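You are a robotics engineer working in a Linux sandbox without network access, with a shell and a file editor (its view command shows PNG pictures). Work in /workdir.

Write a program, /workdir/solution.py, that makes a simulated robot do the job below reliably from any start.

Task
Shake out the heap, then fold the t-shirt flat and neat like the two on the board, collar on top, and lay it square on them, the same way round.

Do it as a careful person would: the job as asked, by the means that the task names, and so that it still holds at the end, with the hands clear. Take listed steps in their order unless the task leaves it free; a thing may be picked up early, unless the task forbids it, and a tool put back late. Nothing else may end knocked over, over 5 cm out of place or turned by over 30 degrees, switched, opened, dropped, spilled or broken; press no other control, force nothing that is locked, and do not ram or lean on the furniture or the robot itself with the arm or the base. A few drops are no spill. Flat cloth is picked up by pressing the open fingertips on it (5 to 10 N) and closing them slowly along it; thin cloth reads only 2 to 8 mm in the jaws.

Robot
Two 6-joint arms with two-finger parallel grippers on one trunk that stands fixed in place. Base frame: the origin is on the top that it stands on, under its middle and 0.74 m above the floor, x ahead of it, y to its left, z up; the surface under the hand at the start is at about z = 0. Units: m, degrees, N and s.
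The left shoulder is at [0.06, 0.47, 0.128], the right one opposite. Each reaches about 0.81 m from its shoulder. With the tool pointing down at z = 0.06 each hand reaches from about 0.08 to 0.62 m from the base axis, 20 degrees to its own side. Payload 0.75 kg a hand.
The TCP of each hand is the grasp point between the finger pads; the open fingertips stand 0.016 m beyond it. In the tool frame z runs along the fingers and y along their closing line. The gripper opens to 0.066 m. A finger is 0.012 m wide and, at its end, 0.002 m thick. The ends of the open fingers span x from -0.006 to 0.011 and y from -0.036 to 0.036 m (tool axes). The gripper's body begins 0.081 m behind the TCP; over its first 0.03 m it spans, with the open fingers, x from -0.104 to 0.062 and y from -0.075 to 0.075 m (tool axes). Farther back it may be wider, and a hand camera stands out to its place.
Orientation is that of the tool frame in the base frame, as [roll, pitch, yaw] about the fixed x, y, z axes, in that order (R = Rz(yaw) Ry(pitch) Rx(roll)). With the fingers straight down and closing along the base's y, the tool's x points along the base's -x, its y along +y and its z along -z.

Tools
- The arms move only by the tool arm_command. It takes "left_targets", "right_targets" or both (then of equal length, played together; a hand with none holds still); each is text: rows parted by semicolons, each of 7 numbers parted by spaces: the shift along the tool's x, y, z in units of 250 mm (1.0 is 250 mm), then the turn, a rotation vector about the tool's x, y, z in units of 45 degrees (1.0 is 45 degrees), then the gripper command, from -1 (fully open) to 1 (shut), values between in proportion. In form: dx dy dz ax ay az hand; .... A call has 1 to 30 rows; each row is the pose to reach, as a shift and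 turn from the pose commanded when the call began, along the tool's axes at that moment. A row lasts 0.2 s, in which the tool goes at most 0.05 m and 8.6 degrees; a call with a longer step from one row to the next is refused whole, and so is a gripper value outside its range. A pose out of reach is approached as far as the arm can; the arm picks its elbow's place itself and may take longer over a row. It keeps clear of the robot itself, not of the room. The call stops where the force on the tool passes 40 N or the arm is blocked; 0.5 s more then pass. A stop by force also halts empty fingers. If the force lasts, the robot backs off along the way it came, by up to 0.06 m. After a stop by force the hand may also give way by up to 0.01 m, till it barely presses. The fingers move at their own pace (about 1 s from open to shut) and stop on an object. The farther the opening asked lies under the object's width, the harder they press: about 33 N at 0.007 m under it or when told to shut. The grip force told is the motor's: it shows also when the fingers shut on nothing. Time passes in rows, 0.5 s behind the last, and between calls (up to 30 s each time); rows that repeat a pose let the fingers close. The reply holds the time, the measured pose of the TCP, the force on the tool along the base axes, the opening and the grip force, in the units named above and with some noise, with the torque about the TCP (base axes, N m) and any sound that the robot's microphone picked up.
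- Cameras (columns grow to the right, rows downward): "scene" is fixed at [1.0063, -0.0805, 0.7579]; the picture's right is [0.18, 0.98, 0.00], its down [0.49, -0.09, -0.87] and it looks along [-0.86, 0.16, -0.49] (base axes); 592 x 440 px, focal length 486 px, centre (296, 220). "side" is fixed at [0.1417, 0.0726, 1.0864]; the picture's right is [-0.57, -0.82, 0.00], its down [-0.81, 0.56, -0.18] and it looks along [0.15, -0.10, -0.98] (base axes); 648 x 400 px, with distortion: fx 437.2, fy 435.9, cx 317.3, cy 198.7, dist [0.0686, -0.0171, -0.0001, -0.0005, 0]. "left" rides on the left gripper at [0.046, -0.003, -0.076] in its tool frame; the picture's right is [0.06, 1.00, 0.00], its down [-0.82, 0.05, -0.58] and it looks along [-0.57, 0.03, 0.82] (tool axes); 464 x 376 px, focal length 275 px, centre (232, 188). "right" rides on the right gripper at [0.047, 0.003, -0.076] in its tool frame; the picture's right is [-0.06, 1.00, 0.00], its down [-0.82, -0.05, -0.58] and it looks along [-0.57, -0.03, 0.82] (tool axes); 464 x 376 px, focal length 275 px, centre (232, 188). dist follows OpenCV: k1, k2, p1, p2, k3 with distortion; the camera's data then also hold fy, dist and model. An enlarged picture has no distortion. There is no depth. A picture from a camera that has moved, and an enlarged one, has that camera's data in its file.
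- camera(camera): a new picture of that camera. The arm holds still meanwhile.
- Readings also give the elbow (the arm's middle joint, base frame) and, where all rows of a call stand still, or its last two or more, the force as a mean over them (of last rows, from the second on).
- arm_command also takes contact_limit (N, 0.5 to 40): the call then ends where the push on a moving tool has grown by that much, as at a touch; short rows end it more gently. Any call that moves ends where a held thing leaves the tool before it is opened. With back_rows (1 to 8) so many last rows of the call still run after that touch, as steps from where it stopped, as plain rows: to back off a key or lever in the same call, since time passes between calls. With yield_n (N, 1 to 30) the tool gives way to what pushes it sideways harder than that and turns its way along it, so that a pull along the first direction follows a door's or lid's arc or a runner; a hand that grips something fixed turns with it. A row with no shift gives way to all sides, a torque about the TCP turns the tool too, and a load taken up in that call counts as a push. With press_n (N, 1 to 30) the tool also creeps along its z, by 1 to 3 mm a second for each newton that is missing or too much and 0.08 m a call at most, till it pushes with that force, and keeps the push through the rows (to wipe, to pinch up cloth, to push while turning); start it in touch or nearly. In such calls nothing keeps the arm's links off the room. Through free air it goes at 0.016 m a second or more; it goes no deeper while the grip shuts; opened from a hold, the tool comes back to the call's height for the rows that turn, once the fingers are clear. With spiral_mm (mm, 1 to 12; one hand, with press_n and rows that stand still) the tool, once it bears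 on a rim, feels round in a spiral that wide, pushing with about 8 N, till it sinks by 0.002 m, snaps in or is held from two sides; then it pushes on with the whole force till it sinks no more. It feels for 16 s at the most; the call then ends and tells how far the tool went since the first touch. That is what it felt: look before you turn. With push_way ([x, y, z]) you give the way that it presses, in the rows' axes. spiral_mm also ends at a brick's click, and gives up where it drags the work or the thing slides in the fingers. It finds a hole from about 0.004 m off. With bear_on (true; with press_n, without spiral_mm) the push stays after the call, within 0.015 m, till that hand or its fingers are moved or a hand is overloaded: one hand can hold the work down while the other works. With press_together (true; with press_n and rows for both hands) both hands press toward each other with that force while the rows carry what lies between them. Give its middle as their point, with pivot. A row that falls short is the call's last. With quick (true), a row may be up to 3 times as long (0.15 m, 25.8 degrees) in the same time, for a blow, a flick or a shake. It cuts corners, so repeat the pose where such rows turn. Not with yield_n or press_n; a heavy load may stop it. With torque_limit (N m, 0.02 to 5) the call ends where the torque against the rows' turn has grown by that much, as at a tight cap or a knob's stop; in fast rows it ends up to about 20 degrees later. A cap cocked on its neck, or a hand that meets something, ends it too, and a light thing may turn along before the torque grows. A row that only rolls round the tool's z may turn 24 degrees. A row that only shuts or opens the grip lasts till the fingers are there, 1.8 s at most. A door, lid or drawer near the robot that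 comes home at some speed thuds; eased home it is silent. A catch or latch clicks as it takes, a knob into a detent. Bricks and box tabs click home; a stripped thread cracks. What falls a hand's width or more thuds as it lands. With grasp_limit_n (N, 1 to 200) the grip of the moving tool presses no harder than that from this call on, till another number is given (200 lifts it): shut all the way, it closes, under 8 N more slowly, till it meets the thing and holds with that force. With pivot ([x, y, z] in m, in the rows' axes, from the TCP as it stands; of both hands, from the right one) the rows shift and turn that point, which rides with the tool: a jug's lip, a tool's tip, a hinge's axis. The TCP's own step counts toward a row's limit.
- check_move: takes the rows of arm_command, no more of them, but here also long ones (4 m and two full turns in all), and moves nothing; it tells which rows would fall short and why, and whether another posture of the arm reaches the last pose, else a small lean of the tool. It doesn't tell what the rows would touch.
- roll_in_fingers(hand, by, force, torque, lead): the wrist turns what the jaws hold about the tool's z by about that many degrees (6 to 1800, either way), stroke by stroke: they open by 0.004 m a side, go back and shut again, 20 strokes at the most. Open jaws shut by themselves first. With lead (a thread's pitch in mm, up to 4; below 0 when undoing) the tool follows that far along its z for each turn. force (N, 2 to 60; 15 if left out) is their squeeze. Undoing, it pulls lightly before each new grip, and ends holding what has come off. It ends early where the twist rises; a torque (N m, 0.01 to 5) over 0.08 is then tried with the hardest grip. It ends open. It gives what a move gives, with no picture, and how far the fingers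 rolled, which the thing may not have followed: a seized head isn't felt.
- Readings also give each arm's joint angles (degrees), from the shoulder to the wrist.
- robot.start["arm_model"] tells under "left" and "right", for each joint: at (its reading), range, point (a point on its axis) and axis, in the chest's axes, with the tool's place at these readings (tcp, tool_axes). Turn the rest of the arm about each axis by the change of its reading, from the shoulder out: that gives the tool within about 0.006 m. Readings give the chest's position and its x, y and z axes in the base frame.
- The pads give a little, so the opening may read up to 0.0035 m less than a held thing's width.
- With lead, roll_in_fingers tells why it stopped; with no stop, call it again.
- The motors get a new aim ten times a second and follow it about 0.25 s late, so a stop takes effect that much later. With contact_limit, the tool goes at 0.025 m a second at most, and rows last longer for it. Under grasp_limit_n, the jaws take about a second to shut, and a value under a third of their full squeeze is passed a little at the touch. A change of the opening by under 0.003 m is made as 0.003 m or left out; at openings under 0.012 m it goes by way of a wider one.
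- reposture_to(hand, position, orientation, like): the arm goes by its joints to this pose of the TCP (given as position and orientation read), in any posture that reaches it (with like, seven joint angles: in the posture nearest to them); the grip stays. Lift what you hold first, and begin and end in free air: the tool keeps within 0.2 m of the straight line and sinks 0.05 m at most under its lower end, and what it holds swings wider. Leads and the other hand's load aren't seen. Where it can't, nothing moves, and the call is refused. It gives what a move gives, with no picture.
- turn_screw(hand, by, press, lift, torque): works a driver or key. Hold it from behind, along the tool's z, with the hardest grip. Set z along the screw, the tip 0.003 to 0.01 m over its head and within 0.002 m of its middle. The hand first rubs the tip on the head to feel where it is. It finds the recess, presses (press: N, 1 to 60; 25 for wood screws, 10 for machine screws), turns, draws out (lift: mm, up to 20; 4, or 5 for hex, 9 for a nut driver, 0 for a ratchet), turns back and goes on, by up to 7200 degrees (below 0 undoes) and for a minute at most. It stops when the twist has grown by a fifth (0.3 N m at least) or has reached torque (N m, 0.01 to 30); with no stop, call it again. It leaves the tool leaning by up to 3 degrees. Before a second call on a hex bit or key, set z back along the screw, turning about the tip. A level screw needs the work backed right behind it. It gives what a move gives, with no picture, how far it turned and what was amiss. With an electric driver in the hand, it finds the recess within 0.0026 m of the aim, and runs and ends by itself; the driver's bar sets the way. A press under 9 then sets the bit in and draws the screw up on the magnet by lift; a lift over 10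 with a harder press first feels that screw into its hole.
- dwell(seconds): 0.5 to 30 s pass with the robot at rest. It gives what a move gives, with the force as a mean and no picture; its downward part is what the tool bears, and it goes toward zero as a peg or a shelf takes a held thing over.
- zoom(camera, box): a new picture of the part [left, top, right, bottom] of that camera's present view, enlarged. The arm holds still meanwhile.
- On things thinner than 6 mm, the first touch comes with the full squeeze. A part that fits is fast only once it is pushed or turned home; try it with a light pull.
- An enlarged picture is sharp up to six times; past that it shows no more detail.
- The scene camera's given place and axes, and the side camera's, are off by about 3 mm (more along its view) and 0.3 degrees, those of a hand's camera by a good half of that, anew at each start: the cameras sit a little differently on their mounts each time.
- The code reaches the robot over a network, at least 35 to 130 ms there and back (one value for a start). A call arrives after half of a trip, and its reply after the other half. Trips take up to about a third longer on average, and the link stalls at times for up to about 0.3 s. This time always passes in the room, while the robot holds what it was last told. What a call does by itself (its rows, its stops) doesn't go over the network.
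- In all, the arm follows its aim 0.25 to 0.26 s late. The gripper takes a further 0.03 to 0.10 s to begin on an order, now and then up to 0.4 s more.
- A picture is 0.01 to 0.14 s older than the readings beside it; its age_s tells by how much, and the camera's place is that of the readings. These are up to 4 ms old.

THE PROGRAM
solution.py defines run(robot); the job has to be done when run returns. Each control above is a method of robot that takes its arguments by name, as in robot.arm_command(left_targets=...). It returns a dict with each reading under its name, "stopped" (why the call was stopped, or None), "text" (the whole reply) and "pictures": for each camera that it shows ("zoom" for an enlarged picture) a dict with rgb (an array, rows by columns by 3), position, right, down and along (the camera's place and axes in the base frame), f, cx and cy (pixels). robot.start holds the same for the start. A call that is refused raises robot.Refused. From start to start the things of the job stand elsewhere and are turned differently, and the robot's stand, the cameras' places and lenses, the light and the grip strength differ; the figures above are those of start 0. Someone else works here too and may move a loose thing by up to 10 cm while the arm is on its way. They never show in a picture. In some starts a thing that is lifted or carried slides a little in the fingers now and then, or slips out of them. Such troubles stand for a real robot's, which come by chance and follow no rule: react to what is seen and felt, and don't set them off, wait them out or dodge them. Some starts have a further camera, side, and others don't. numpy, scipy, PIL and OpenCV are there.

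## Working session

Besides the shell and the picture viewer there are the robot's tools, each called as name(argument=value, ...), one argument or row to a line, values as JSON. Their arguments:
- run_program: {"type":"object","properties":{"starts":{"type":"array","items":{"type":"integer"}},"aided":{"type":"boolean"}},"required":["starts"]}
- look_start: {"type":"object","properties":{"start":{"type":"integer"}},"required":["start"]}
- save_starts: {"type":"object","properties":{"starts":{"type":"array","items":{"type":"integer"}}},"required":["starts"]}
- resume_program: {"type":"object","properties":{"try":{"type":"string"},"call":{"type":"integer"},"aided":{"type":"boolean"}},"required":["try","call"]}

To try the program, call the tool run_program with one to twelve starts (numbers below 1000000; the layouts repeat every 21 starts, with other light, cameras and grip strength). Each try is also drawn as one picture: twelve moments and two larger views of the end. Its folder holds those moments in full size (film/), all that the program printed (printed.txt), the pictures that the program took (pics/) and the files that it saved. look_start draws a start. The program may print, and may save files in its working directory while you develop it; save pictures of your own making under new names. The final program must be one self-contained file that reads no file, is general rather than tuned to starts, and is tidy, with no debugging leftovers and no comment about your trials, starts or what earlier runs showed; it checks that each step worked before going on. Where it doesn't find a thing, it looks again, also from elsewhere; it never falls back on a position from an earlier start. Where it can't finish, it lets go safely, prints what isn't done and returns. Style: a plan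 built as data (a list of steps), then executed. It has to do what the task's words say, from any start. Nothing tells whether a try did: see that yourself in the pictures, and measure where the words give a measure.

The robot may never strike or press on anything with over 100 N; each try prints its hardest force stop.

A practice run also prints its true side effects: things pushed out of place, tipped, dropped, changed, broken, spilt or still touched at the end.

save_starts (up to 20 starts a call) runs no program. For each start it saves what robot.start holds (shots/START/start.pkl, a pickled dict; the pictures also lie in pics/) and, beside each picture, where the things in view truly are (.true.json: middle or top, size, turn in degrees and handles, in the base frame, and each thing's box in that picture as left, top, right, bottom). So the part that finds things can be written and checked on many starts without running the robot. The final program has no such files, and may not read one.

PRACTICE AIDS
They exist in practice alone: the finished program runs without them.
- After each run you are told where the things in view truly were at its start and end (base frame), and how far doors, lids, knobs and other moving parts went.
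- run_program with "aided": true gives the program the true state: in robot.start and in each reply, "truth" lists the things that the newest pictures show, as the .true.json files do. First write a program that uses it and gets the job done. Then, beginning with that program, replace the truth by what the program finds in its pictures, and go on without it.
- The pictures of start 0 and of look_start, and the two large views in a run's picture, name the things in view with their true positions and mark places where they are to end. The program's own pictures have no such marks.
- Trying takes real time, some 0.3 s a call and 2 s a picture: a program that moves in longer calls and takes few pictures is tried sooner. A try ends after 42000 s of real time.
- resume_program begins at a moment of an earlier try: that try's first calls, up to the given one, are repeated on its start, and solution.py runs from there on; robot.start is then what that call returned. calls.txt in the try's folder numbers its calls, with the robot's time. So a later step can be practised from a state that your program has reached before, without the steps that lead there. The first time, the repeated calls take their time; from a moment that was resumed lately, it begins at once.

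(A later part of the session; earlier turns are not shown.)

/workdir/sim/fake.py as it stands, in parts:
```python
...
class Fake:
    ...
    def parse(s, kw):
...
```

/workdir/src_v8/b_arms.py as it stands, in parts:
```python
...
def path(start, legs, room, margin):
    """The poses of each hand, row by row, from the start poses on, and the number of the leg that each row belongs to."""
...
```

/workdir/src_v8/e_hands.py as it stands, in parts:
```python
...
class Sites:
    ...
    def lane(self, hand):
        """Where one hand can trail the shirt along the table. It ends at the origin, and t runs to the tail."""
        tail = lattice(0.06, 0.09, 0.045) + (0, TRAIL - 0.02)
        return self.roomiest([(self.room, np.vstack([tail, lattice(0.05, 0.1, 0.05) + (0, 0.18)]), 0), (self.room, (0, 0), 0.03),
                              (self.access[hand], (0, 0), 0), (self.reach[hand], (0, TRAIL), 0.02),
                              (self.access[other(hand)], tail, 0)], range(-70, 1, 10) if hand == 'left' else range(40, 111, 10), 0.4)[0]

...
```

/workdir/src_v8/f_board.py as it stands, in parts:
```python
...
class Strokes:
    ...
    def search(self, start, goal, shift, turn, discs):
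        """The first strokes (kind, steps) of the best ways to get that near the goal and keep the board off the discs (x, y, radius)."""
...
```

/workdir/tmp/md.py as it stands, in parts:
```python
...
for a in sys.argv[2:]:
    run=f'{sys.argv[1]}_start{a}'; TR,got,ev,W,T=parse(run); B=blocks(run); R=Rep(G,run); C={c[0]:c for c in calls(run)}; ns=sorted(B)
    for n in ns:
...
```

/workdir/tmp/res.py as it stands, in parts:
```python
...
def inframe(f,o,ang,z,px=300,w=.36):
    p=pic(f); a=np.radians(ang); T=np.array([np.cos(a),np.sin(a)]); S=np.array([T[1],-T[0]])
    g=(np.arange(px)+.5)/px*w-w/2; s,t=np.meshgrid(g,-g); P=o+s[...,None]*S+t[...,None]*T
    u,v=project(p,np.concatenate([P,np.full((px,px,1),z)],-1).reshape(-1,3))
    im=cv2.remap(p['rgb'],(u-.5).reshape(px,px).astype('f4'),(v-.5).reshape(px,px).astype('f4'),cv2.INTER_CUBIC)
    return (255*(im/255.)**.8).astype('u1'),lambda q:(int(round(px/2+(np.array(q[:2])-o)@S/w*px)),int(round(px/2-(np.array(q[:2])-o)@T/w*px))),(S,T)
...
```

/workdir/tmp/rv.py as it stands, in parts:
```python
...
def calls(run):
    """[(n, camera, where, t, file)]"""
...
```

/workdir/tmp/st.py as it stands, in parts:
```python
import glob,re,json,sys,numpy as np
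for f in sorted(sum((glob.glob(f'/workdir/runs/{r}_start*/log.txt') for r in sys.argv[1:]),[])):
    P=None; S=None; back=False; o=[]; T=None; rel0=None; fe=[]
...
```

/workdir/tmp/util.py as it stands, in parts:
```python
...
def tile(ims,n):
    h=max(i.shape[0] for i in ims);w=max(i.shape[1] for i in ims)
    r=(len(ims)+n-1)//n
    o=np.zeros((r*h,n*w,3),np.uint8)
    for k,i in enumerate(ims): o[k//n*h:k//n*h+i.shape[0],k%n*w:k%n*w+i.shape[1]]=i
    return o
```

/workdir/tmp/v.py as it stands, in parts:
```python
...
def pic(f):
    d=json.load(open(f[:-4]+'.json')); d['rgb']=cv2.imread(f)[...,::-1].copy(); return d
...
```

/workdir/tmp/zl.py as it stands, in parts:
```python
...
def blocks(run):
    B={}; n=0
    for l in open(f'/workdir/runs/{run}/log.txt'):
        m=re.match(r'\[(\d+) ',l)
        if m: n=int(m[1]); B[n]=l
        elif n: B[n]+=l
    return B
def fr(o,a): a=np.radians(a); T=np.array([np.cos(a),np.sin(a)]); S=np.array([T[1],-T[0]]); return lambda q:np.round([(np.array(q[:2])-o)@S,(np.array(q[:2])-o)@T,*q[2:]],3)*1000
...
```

View /workdir/tmp/o.png

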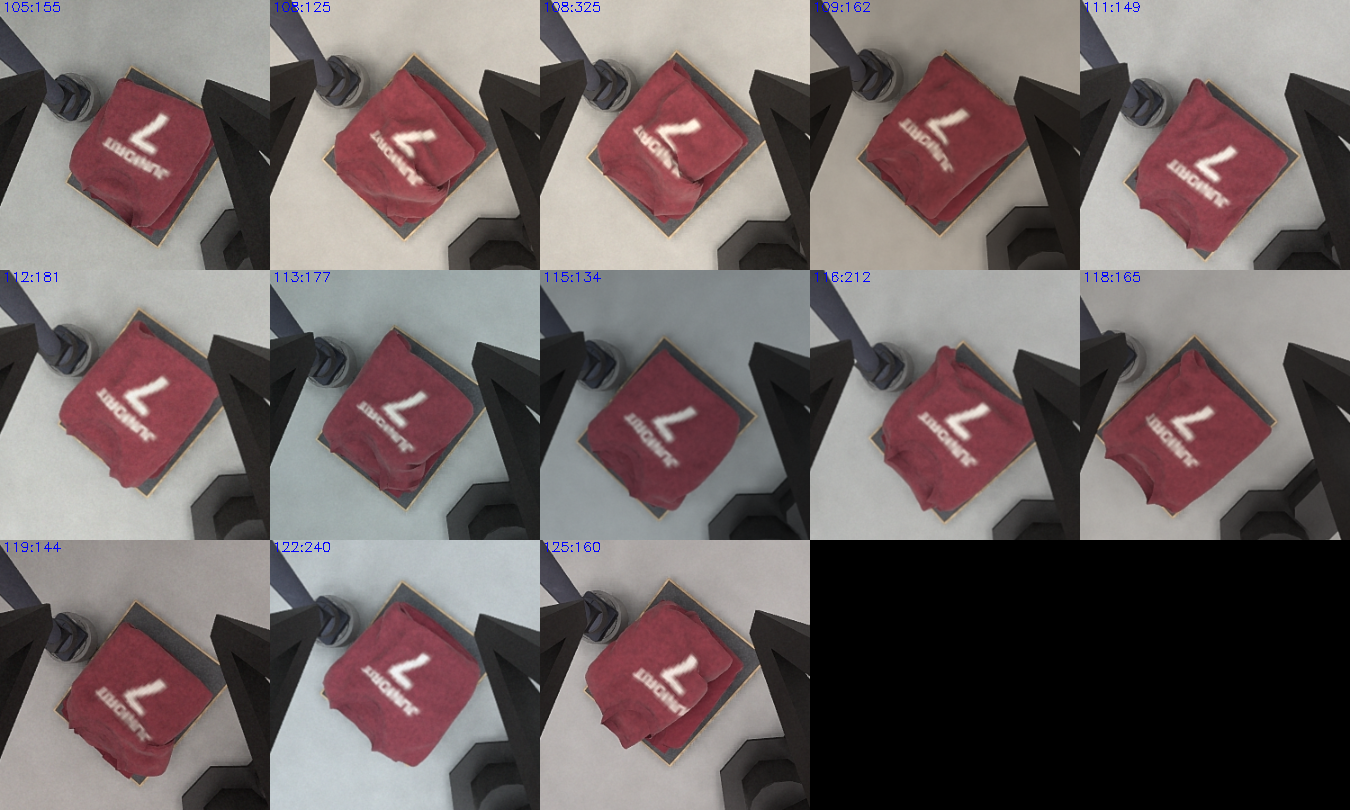

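```bash
cd /workdir/tmp; cat z3.py; python z3.py 026/108 026/119 026/105 026/112 026/118
```

```text
from zl import *
from scipy.spatial.transform import Rotation as Ro
f=lambda q:','.join(str(int(x)) for x in q)
for a in sys.argv[1:]:
    run=a.replace('/','_start'); TR,got,ev,W,T=parse(run); B=blocks(run); F=None
    for n,b in B.items():
        m=re.search(r'PIECE (\[.*?\]) (\S+) length=(\S+)',b)
        if m: ang=float(m[2]); F=fr(np.array(eval(m[1])),ang); L=m[3]
        if 'pinch' in W[n] and 'press_n' in b and F:
            t0=TR[max(k for k in TR if k<n)]; op=re.findall(r'op=(\S+) gf=(\S+)',b); Fz=[eval(x)[2] for x in re.findall(r'F=(\[.*?\])',b)]
            o=[Ro.from_euler('xyz',eval(x),degrees=True).as_matrix() for x in re.findall(r' o=(\[.*?\]) F',b)]
            tw=[round((np.degrees(np.arctan2(r[1,1],r[0,1]))-ang+180)%180-90) for r in o]; ln=[round(np.degrees(np.arccos(-r[2,2]))) for r in o]
            k=next((k for k in B if k>n and k<n+4 and ' zoom ' in B[k][:60]),None)
            if k:
                l,r=got[k]['l'],got[k]['r']; Gf=fr(l[:2],np.degrees(np.arctan2(*(r-l)[1::-1]))); t=TR[k]; h=[Gf(np.array(q)-(0,0,l[2])) for q in t['own_corners']]
                print(a,n,'BAD ' if h[1][1]<30 else 'good','L',L,'op',*[f'{float(x)*1000:.1f}/{float(g):.0f}' for x,g in op],'>',*[f'{float(x)*1000:.1f}' for x in re.findall(r'op=(\S+)',B[k-1])],'Fz',Fz,'tw',tw,'ln',ln,'l',f(F(got[n]['l'])),'r',f(F(got[n]['r'])),'hemR',f(F(t0['own_corners'][1])),'>',f(h[1]))
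            F=None
026/108 108 good L 0.246 op 7.4/6 7.8/19 > 4.1 7.4 Fz [9.5, 10.1] tw [30, 0] ln [9, 10] l 102,24,6 r 94,147,3 hemR 125,223,2 > 21,153,-62
026/108 307 good L 0.242 op 7.4/6 7.0/8 > 4.4 6.7 Fz [8.6, 9.2] tw [30, 0] ln [18, 1] l 99,28,6 r 91,147,3 hemR 170,238,7 > 6,165,-94
026/119 126 good L 0.240 op 5.9/17 6.8/10 > 4.7 6.5 Fz [8.5, 10.5] tw [15, 0] ln [1, 18] l 103,22,8 r 95,152,4 hemR 124,245,2 > 15,174,-76
026/105 137 good L 0.244 op 5.6/18 7.3/9 > 5.3 6.6 Fz [8.5, 8.5] tw [29, 1] ln [10, 9] l 99,27,4 r 93,150,4 hemR 135,250,11 > 40,184,-57
026/112 164 good L 0.252 op 6.8/7 6.5/12 > 6.1 6.1 Fz [8.8, 7.8] tw [30, 0] ln [9, 9] l 99,27,4 r 92,149,6 hemR 150,222,9 > 3,180,-66
026/118 147 good L 0.251 op 7.2/11 6.5/11 > 6.5 6.0 Fz [9.6, 9.7] tw [29, 0] ln [1, 19] l 99,26,3 r 97,145,5 hemR 157,184,1 > 11,143,-69
```

View /workdir/tmp/o.png

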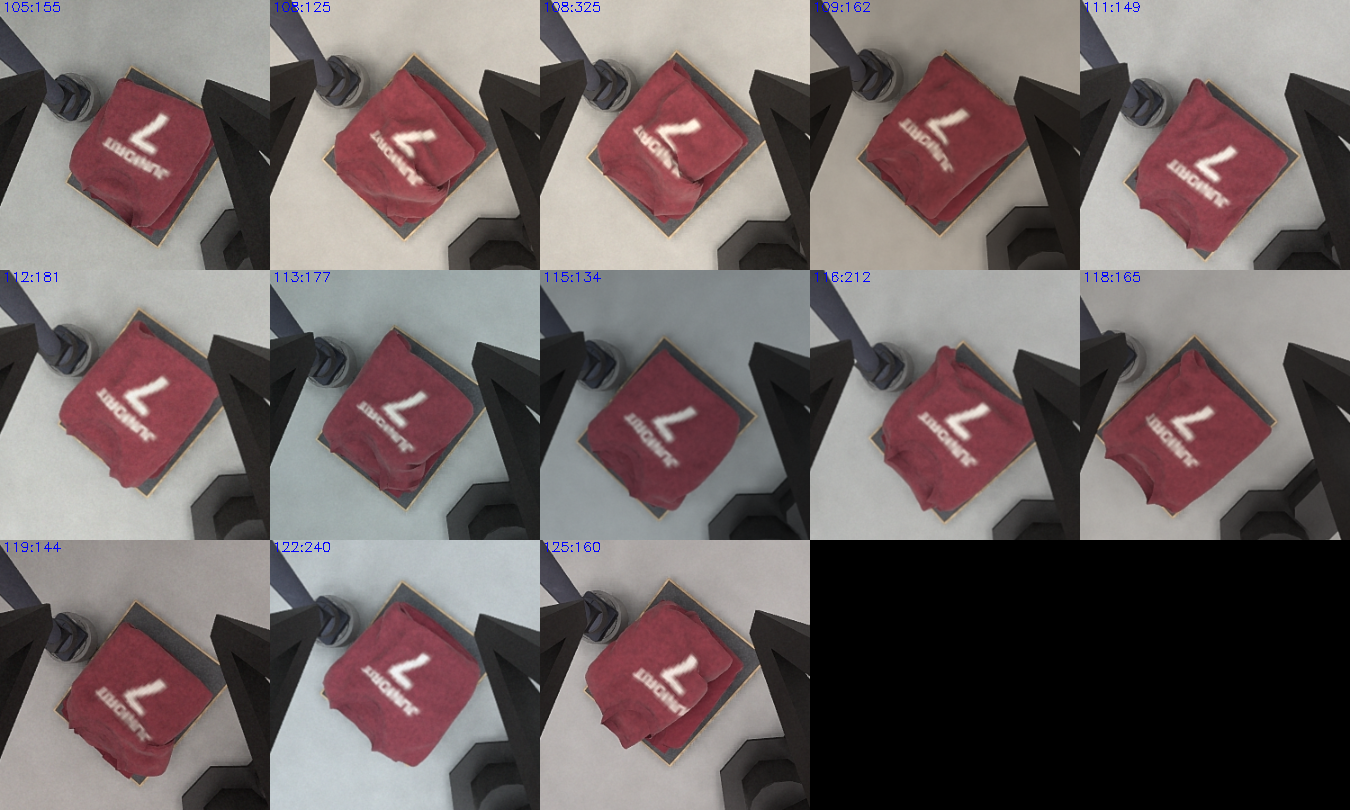

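```bash
cd /workdir/tmp; cat zl.py | head -30; cat > zs.py <<'E'
"""zs.py RUN/lane[:k] ... : Z-lay sequence, one row per lay"""
from zl import *
from res import inframe
px=int(os.environ.get('PX',220)); rows=[]
def fit(im):
    h,w=im.shape[:2]; k=px/max(h,w); im=cv2.resize(im,(int(w*k),int(h*k)),interpolation=cv2.INTER_AREA); o=np.zeros((px,px,3),'u1'); o[:im.shape[0],:im.shape[1]]=im; return o
for a in sys.argv[1:]:
    a,*k=a.split(':'); run=a.replace('/','_start'); TR,got,ev,W,T=parse(run); B=blocks(run); C=calls(run)
    J=[n for n,b in B.items() if 'JUDGE' in b][int(k[0]) if k else 0]
    p=max(n for n,b in B.items() if n<J and 'PIECE' in b); m=re.search(r'PIECE (\[.*?\]) (\S+)',B[p]); o,ang=np.array(eval(m[1])),float(m[2])
    Z=[c for c in C if p<=c[0]<J and c[1][0]=='z']; t=np.array([np.cos(np.radians(ang)),np.sin(np.radians(ang))])
    im,to,_=inframe(Z[0][4],o+.12*t,ang,.008,px,.52); tr=TR[max(n for n in TR if n<=p)]
    for q in tr['own_corners'][:2]: cv2.circle(im,to(q),3,(0,255,255),1)
    cv2.putText(im,a,(2,11),0,.45,(0,0,255),1); ims=[im]
    ims+=[fit((255*(pic(c[4])['rgb']/255.)**.7).astype('u1')) for c in Z[1:5]]
    ims.append(fit(pic([c for c in C if c[0]==J][0][4])['rgb'][50:350,90:390]))
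    rows+=ims+[ims[0]*0]*(6-len(ims))
cv2.imwrite('o.png',tile(rows,6)[...,::-1])
E
python zs.py 026/108 026/119 026/105 026/112 026/118
```

```text
from seq import *
def blocks(run):
    B={}; n=0
    for l in open(f'/workdir/runs/{run}/log.txt'):
        m=re.match(r'\[(\d+) ',l)
        if m: n=int(m[1]); B[n]=l
        elif n: B[n]+=l
    return B
def fr(o,a): a=np.radians(a); T=np.array([np.cos(a),np.sin(a)]); S=np.array([T[1],-T[0]]); return lambda q:np.round([(np.array(q[:2])-o)@S,(np.array(q[:2])-o)@T,*q[2:]],3)*1000
if __name__=='__main__':
  for a in sys.argv[1:]:
    run=a.replace('/','_start'); TR,got,ev,W,T=parse(run); B=blocks(run); F=None
    for n,b in B.items():
        m=re.search(r'PIECE (\[.*?\]) (\S+) length=(\S+)',b)
        if m: F=fr(np.array(eval(m[1])),float(m[2])); L=m[3]
        if ('lay_on_pile/pinch' in W[n] or 'fold_sides/pinch' in W[n]) and 'press_n' in b and F:
            t0=TR[max(k for k in TR if k<n)]; op=re.findall(r'op=(\S+) gf=(\S+)',b); print(a,n,'L',L,'op',op,'l',F(got[n]['l']),'r',F(got[n]['r']),'hems',*[F(q) for q in t0['own_corners'][:2]]); F=None
            k=next((k for k in B if k>n and k<n+4 and ' zoom ' in B[k][:60]),None)
            if k:
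                l,r=got[k]['l'],got[k]['r']; G=fr(l[:2],np.degrees(np.arctan2(*(r-l)[1::-1]))); t=TR[k]
                print('      hang op',re.findall(r'op=(\S+)',B[k-1]),'r',G(r-(0,0,l[2])),'hems',*[G(np.array(q)-(0,0,l[2])) for q in t['own_corners']],'neck',G(np.array(t['neck'])-(0,0,l[2])))
```

View /workdir/tmp/o.png

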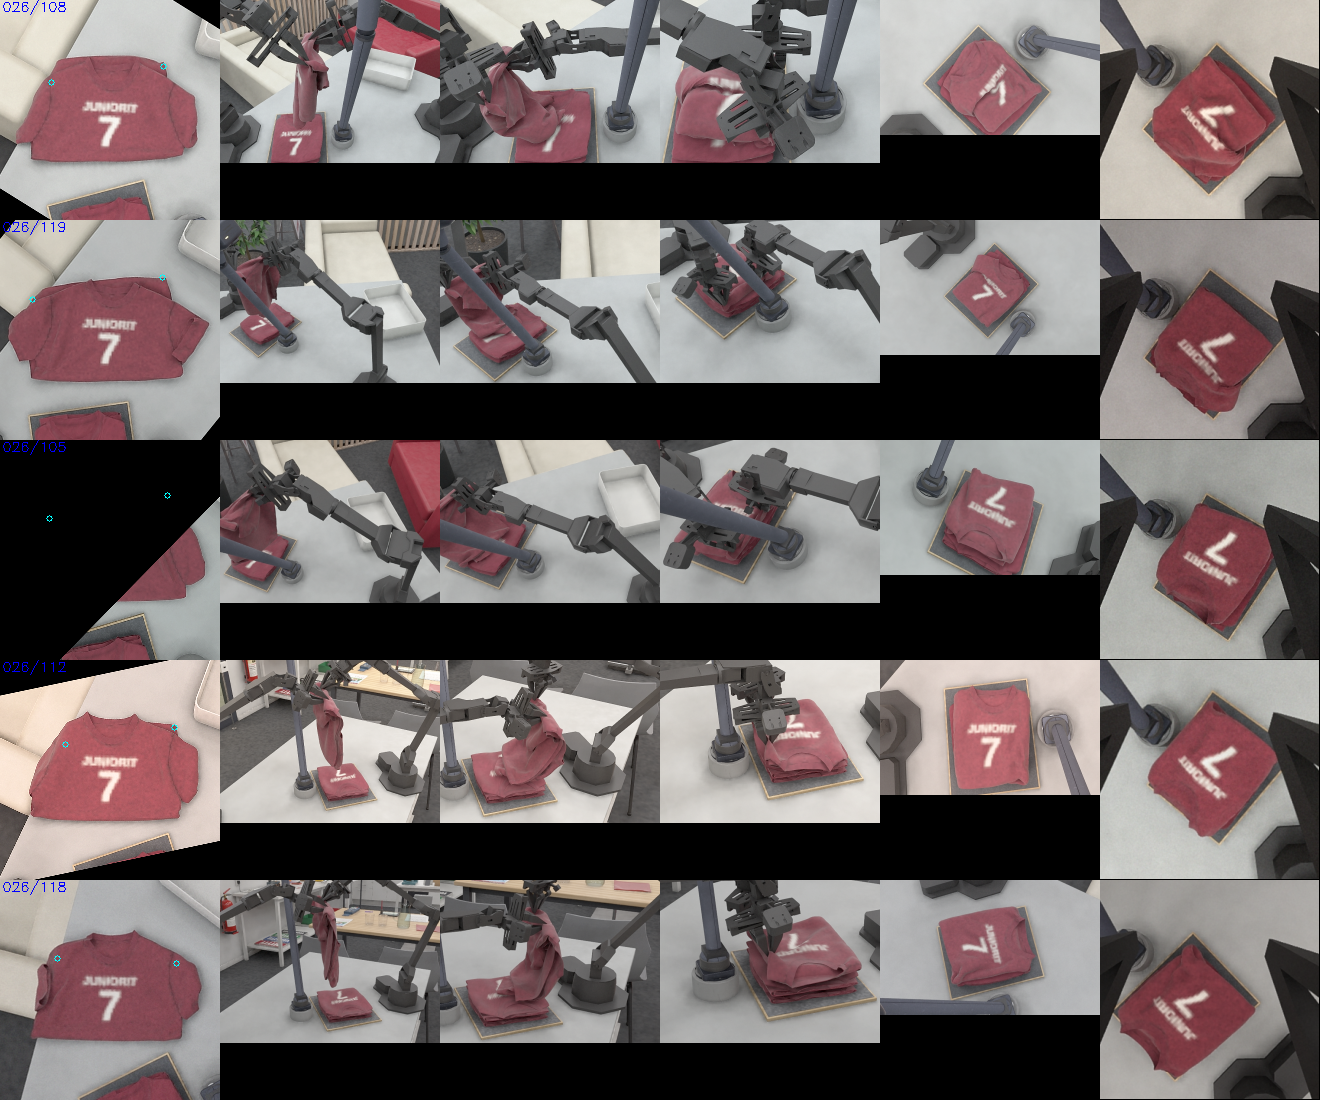

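```bash
cd /workdir/tmp; cat > hs.py <<'E'
from zl import *
import glob
f=lambda q:','.join(str(int(x)) for x in q)
for r in sys.argv[1:]:
  for d in sorted(glob.glob(f'/workdir/runs/{r}_start*')):
    run=os.path.basename(d); TR,got,ev,W,T=parse(run); B=blocks(run); last=None; mid=None
    for n,b in B.items():
        if '== fold the shirt across' in b: last='x'
        m=re.search(r'PIECE (\[.*?\]) (\S+) length=(\S+)',b)
        if 'fold_across/pinch' in W.get(n,'') and 'press_n' in b:
            l,r_=got[n]['l'],got[n]['r']; Fm=fr((l[:2]+r_[:2])/2,np.degrees(np.arctan2(*(r_-l)[1::-1]))+90); t=TR[max(k for k in TR if k<n)]
            mid=' '.join(f(Fm(q)) for q in t['own_corners'][:2])+' neck '+f(Fm(t['neck']))
        if m and last=='x':
            F=fr(np.array(eval(m[1])),float(m[2])); t=TR[max(k for k in TR if k<=n)]; a,c=[F(q) for q in t['own_corners'][:2]]; last=None
            print(run[1:].replace('_start','/'),'L',m[3],'hem',f(a),f(c),'at99',int(np.interp(99,[a[0],c[0]],[a[1],c[1]])),'neck',f(F(t['neck'])[:2]),'| before',mid)
E
python hs.py 023 026
```

```text
23/100 L 0.241 hem -116,169,-88 142,234,13 at99 223 neck -1,226 | before None
23/100 L 0.245 hem -100,196,-60 158,231,11 at99 222 neck -13,212 | before None
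23/101 L 0.242 hem -112,189,-63 104,207,1 at99 206 neck -2,222 | before None
23/102 L 0.240 hem -97,225,-19 188,201,2 at99 208 neck 26,246 | before None
23/103 L 0.247 hem -111,213,-33 144,199,2 at99 201 neck -17,245 | before None
23/85 L 0.264 hem -126,189,-51 149,157,1 at99 162 neck 5,255 | before None
23/86 L 0.243 hem -162,189,-36 114,213,1 at99 211 neck 9,235 | before None
23/89 L 0.249 hem -103,174,-82 147,233,2 at99 221 neck 11,241 | before None
23/93 L 0.241 hem -125,233,-12 131,171,1 at99 178 neck -27,242 | before None
23/94 L 0.246 hem -114,228,-52 152,232,2 at99 231 neck 14,222 | before None
23/96 L 0.251 hem -121,193,-55 144,205,2 at99 202 neck 15,254 | before None
23/97 L 0.247 hem -127,216,-33 128,205,2 at99 206 neck 1,214 | before None
23/99 L 0.247 hem -175,159,8 143,232,6 at99 221 neck 0,244 | before None
26/105 L 0.243 hem -145,195,-65 135,250,11 at99 242 neck -5,233 | before None
26/108 L 0.246 hem -141,187,-57 123,223,2 at99 219 neck 6,224 | before None
26/108 L 0.242 hem -128,202,-54 170,238,7 at99 229 neck 6,222 | before None
26/109 L 0.235 hem -125,244,-5 180,198,8 at99 210 neck 5,224 | before None
26/111 L 0.259 hem -111,214,-50 163,147,2 at99 162 neck 0,259 | before None
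26/112 L 0.252 hem -105,181,-68 151,222,9 at99 213 neck 1,238 | before None
26/113 L 0.248 hem -145,192,-50 162,215,6 at99 210 neck 2,238 | before None
26/115 L 0.240 hem -125,178,-73 114,199,2 at99 197 neck 26,225 | before None
26/116 L 0.253 hem -140,177,-31 99,211,1 at99 211 neck -11,219 | before None
26/118 L 0.251 hem -125,194,-47 156,183,1 at99 185 neck 4,252 | before None
26/119 L 0.240 hem -184,194,-32 124,244,2 at99 239 neck 7,223 | before None
26/122 L 0.243 hem -113,187,-74 111,190,1 at99 189 neck 2,229 | before None
26/125 L 0.240 hem -104,154,-63 106,201,2 at99 199 neck -24,249 | before None
```

```bash
cd /workdir/tmp; cat > fin3.py <<'E'
"""fin3.py RUN lanes: unobstructed pre-pat closeup in the true pile frame"""
from zl import *
from res import inframe
ims=[]; px=int(os.environ.get('PX',270)); N=int(os.environ.get('N',5))
for a in sys.argv[2:]:
    run=f'{sys.argv[1]}_start{a}'; B=blocks(run); C=calls(run)
    for j in [n for n,b in B.items() if 'JUDGE' in b]:
        k=min(n for n,b in B.items() if n>j and '  NOW' in b); T=[eval(l[6:]) for l in B[k].splitlines() if l.startswith('  NOW')]
        f=sorted([t for t in T if 'folded' in t['name']],key=lambda t:-t['centre'][2]); sh=[t for t in T if 'own_corners' in t][0]
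        o=np.array(f[0]['centre'][:2]); ang=f[0]['yaw']+90; best=None
        for cam in ('zside','zscene'):
            c=[c for c in C if c[1]==cam and j-8<c[0]<j]
            if not c: continue
            im,to,(S,Tt)=inframe(c[-1][4],o,ang,.068,px,.34)
            if best is None or (best.max(2)==0).mean()>.2: best=im
        im=best
        for mm,col in((0,(0,255,0)),(-.025,(255,255,0)),(.025,(255,255,0))): cv2.rectangle(im,to(o-S*(.1075+mm)+Tt*(.122+mm)),to(o+S*(.1075+mm)-Tt*(.122+mm)),col,1)
        for q in sh['corners']: cv2.circle(im,to(q),3,(0,255,255),1)
        cv2.circle(im,to(sh['neck']),3,(255,255,255),-1); cv2.putText(im,f"{a}:{j}",(2,11),0,.45,(0,0,255),1); ims.append(im)
cv2.imwrite('o.png',tile(ims,N)[...,::-1])
E
PX=280 python fin3.py 026 105 108 109 111 112 113 115 116 118 119 122 125
```

```text
(no output)
```

View /workdir/tmp/o.png

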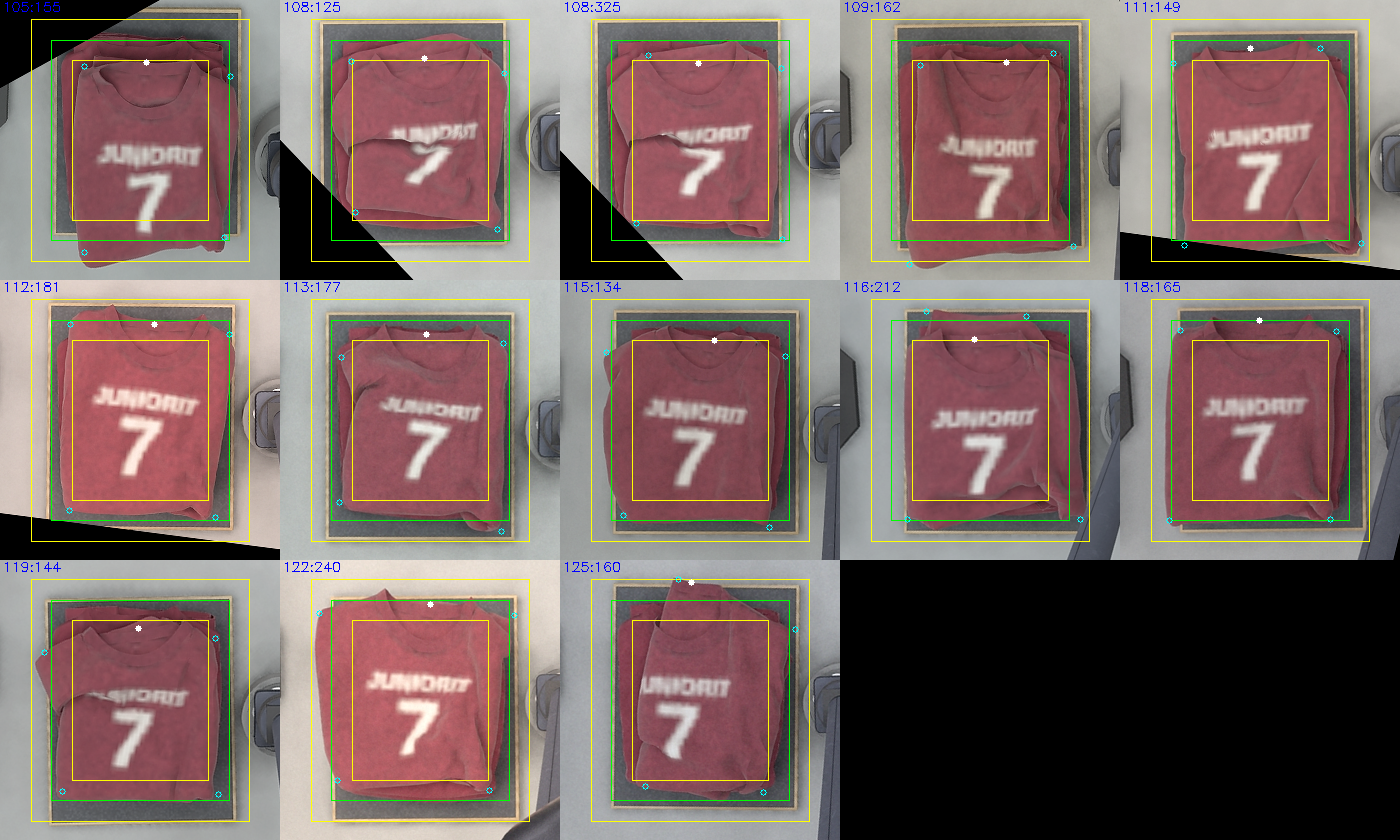

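```bash
cd /workdir/tmp; cat > zt.py <<'E'
"""zt.py RUN lanes: cloth points in the true pile frame through the Z-lay"""
from zl import *
f=lambda q:'('+','.join(str(int(x)) for x in q)+')'
for a in sys.argv[2:]:
    run=f'{sys.argv[1]}_start{a}'; TR,got,ev,W,T=parse(run); B=blocks(run)
    for j in [n for n,b in B.items() if 'JUDGE' in b]:
        k=min(n for n,b in B.items() if n>j and '  NOW' in b); TT=[eval(l[6:]) for l in B[k].splitlines() if l.startswith('  NOW')]
        p=sorted([t for t in TT if 'folded' in t['name']],key=lambda t:-t['centre'][2])[0]; F=fr(np.array(p['centre'][:2]),p['yaw']+90)
        s0=max(n for n,b in B.items() if n<j and 'PIECE' in b); Z=[n for n,b in B.items() if s0<n<j and ' zoom ' in b[:60] and 'carried' in b[:90]]
        m=re.findall(r'PILE n=\d+ (\[.*?\]) (\S+)',''.join(b for n,b in B.items() if n<j))[-1]
        print(a,j,'pile est',f(F(eval(m[0]))),round(float(m[1])-p['yaw']-90))
        for nm,n in zip(('hang','forth','back'),Z):
            t=TR[max(x for x in TR if x<=n)]; c=t['own_corners']
            print(f'   {nm:5} L',f(F(got[n]['l'])),'R',f(F(got[n]['r'])),'farcuff',f(F(c[3])),'farhem',f(F(c[0])),'neck',f(F(t['neck'])),'nearcuff',f(F(c[2])),'nearhem',f(F(c[1])))
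E
python zt.py 026 105 108 109 112 115 118 119 125
```

```text
105 155 pile est (3,-6) -2
   hang  L (83,-97,461) R (80,23,456) farcuff (14,-26,122) farhem (90,54,152) neck (82,91,362) nearcuff (93,-14,335) nearhem (118,88,404)
   forth L (-109,-96,251) R (-106,28,249) farcuff (22,-21,51) farhem (53,61,56) neck (-106,104,163) nearcuff (-93,2,120) nearhem (-73,93,198)
   back  L (78,-102,70) R (85,22,71) farcuff (27,-21,51) farhem (67,65,52) neck (3,100,66) nearcuff (-18,1,63) nearhem (76,79,52)
108 125 pile est (-5,3) -1
   hang  L (76,-84,457) R (72,33,453) farcuff (5,-33,151) farhem (66,51,168) neck (58,93,384) nearcuff (100,-32,333) nearhem (92,70,395)
   forth L (-116,-88,248) R (-113,29,246) farcuff (-2,-2,56) farhem (-13,80,54) neck (-132,96,180) nearcuff (-85,-15,121) nearhem (-100,74,187)
   back  L (77,-90,72) R (78,36,72) farcuff (0,-2,51) farhem (-7,83,52) neck (5,98,64) nearcuff (-26,-15,79) nearhem (64,76,54)
108 325 pile est (-9,4) -1
   hang  L (72,-79,456) R (68,32,452) farcuff (43,-31,140) farhem (12,70,188) neck (44,93,373) nearcuff (109,-18,321) nearhem (73,86,362)
   forth L (-121,-83,250) R (-118,28,249) farcuff (38,2,64) farhem (-37,86,52) neck (-137,92,170) nearcuff (-61,3,119) nearhem (-114,91,160)
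   back  L (72,-87,71) R (72,32,72) farcuff (42,-1,56) farhem (-30,86,52) neck (-10,93,64) nearcuff (-48,-12,80) nearhem (20,94,52)
109 162 pile est (0,-5) -1
   hang  L (81,-95,462) R (83,23,450) farcuff (48,-10,126) farhem (107,-61,146) neck (85,91,387) nearcuff (92,34,436) nearhem (114,-151,263)
   forth L (-112,-93,251) R (-109,27,250) farcuff (51,-1,53) farhem (42,-23,62) neck (-123,97,195) nearcuff (-102,33,237) nearhem (-40,-109,64)
   back  L (87,-101,70) R (84,27,73) farcuff (52,-3,51) farhem (48,-25,54) neck (15,95,52) nearcuff (79,38,58) nearhem (-26,-119,50)
112 181 pile est (-4,4) -3
   hang  L (73,-91,461) R (73,30,455) farcuff (18,35,125) farhem (68,95,188) neck (43,115,386) nearcuff (82,-8,317) nearhem (76,89,395)
   forth L (-118,-84,251) R (-113,37,251) farcuff (22,37,57) farhem (12,89,58) neck (-145,112,182) nearcuff (-87,7,109) nearhem (-115,93,193)
   back  L (72,-92,72) R (78,31,71) farcuff (36,40,57) farhem (37,88,52) neck (16,120,52) nearcuff (-38,1,68) nearhem (51,102,52)
115 134 pile est (-6,-1) -2
   hang  L (74,-90,461) R (71,29,453) farcuff (62,27,149) farhem (68,85,203) neck (43,95,418) nearcuff (92,-20,326) nearhem (60,57,426)
   forth L (-116,-88,250) R (-114,29,250) farcuff (11,30,61) farhem (-45,87,52) neck (-142,92,216) nearcuff (-93,-6,119) nearhem (-125,56,223)
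   back  L (69,-94,69) R (77,30,73) farcuff (10,33,51) farhem (-43,88,52) neck (14,97,69) nearcuff (-47,-24,68) nearhem (59,58,55)
118 165 pile est (-4,3) 0
   hang  L (78,-87,462) R (74,28,450) farcuff (55,25,129) farhem (96,84,199) neck (79,122,385) nearcuff (79,-16,317) nearhem (84,57,393)
   forth L (-112,-89,253) R (-112,26,249) farcuff (20,22,63) farhem (-19,67,52) neck (-114,123,192) nearcuff (-105,4,110) nearhem (-94,57,197)
   back  L (77,-91,71) R (78,32,72) farcuff (22,26,52) farhem (-14,70,52) neck (2,117,55) nearcuff (-55,0,61) nearhem (22,68,55)
119 144 pile est (-7,-3) -1
   hang  L (73,-98,460) R (73,23,451) farcuff (10,7,128) farhem (36,56,167) neck (73,71,379) nearcuff (91,-41,326) nearhem (88,76,384)
   forth L (-116,-95,250) R (-115,23,250) farcuff (9,45,52) farhem (-40,80,55) neck (-120,80,182) nearcuff (-86,-15,119) nearhem (-105,82,185)
   back  L (69,-100,69) R (76,28,72) farcuff (13,45,51) farhem (-33,79,54) neck (-3,88,67) nearcuff (-40,-28,74) nearhem (23,64,66)
125 160 pile est (-6,0) -1
   hang  L (73,-93,461) R (67,32,451) farcuff (20,-41,86) farhem (73,60,157) neck (31,97,328) nearcuff (61,28,399) nearhem (75,76,426)
   forth L (-115,-89,250) R (-114,35,249) farcuff (22,-38,51) farhem (42,63,68) neck (-117,99,127) nearcuff (-114,30,196) nearhem (-107,76,222)
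   back  L (76,-94,70) R (79,38,72) farcuff (34,-37,51) farhem (110,49,60) neck (-19,144,62) nearcuff (-7,43,60) nearhem (91,89,60)
```

```bash
cd /workdir/tmp; cat > pc.py <<'E'
"""pc.py RUN lanes: each doubled piece just before the Z pinch, in its frame"""
from zl import *
from res import inframe
px=int(os.environ.get('PX',280)); ims=[]
for a in sys.argv[2:]:
    run=f'{sys.argv[1]}_start{a}'; TR,got,ev,W,T=parse(run); B=blocks(run); C=calls(run)
    for J in [n for n,b in B.items() if 'JUDGE' in b]:
        p=max(n for n,b in B.items() if n<J and 'PIECE' in b); m=re.search(r'PIECE (\[.*?\]) (\S+)',B[p]); o,ang=np.array(eval(m[1])),float(m[2]); t=np.array([np.cos(np.radians(ang)),np.sin(np.radians(ang))])
        im,to,_=inframe([c for c in C if c[0]<=p and c[1]=='scene'][-1][4],o+.12*t,ang,.008,px,.56)
        z=[c for c in C if c[0]==p and c[1]=='zside']
        if z: i2=inframe(z[0][4],o+.12*t,ang,.008,px,.56)[0]; k=i2.max(2)>0; im[k]=i2[k]
        tr=TR[max(n for n in TR if n<=p)]
        for q,col in zip(tr['own_corners'],[(0,255,255)]*2+[(255,255,0)]*2): cv2.circle(im,to(q),3,col,1)
        n=next(n for n,b in B.items() if n>p and 'press_n' in b)
        for h in 'lr': cv2.circle(im,to(got[n][h]),2,(0,255,0),-1)
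        op=re.findall(r'op=(\S+)',B[n+1]); im=im[px//5:-px//5].copy()
        cv2.putText(im,f'{a} '+' '.join(f'{float(x)*1000:.1f}' for x in op),(2,11),0,.45,(0,0,255),1); ims.append(im)
cv2.imwrite('o.png',tile(ims,int(os.environ.get('N',5)))[...,::-1])
E
PX=330 N=4 python pc.py 026 105 108 109 111 112 113 115 116 118 119 122 125
```

```text
(no output)
```

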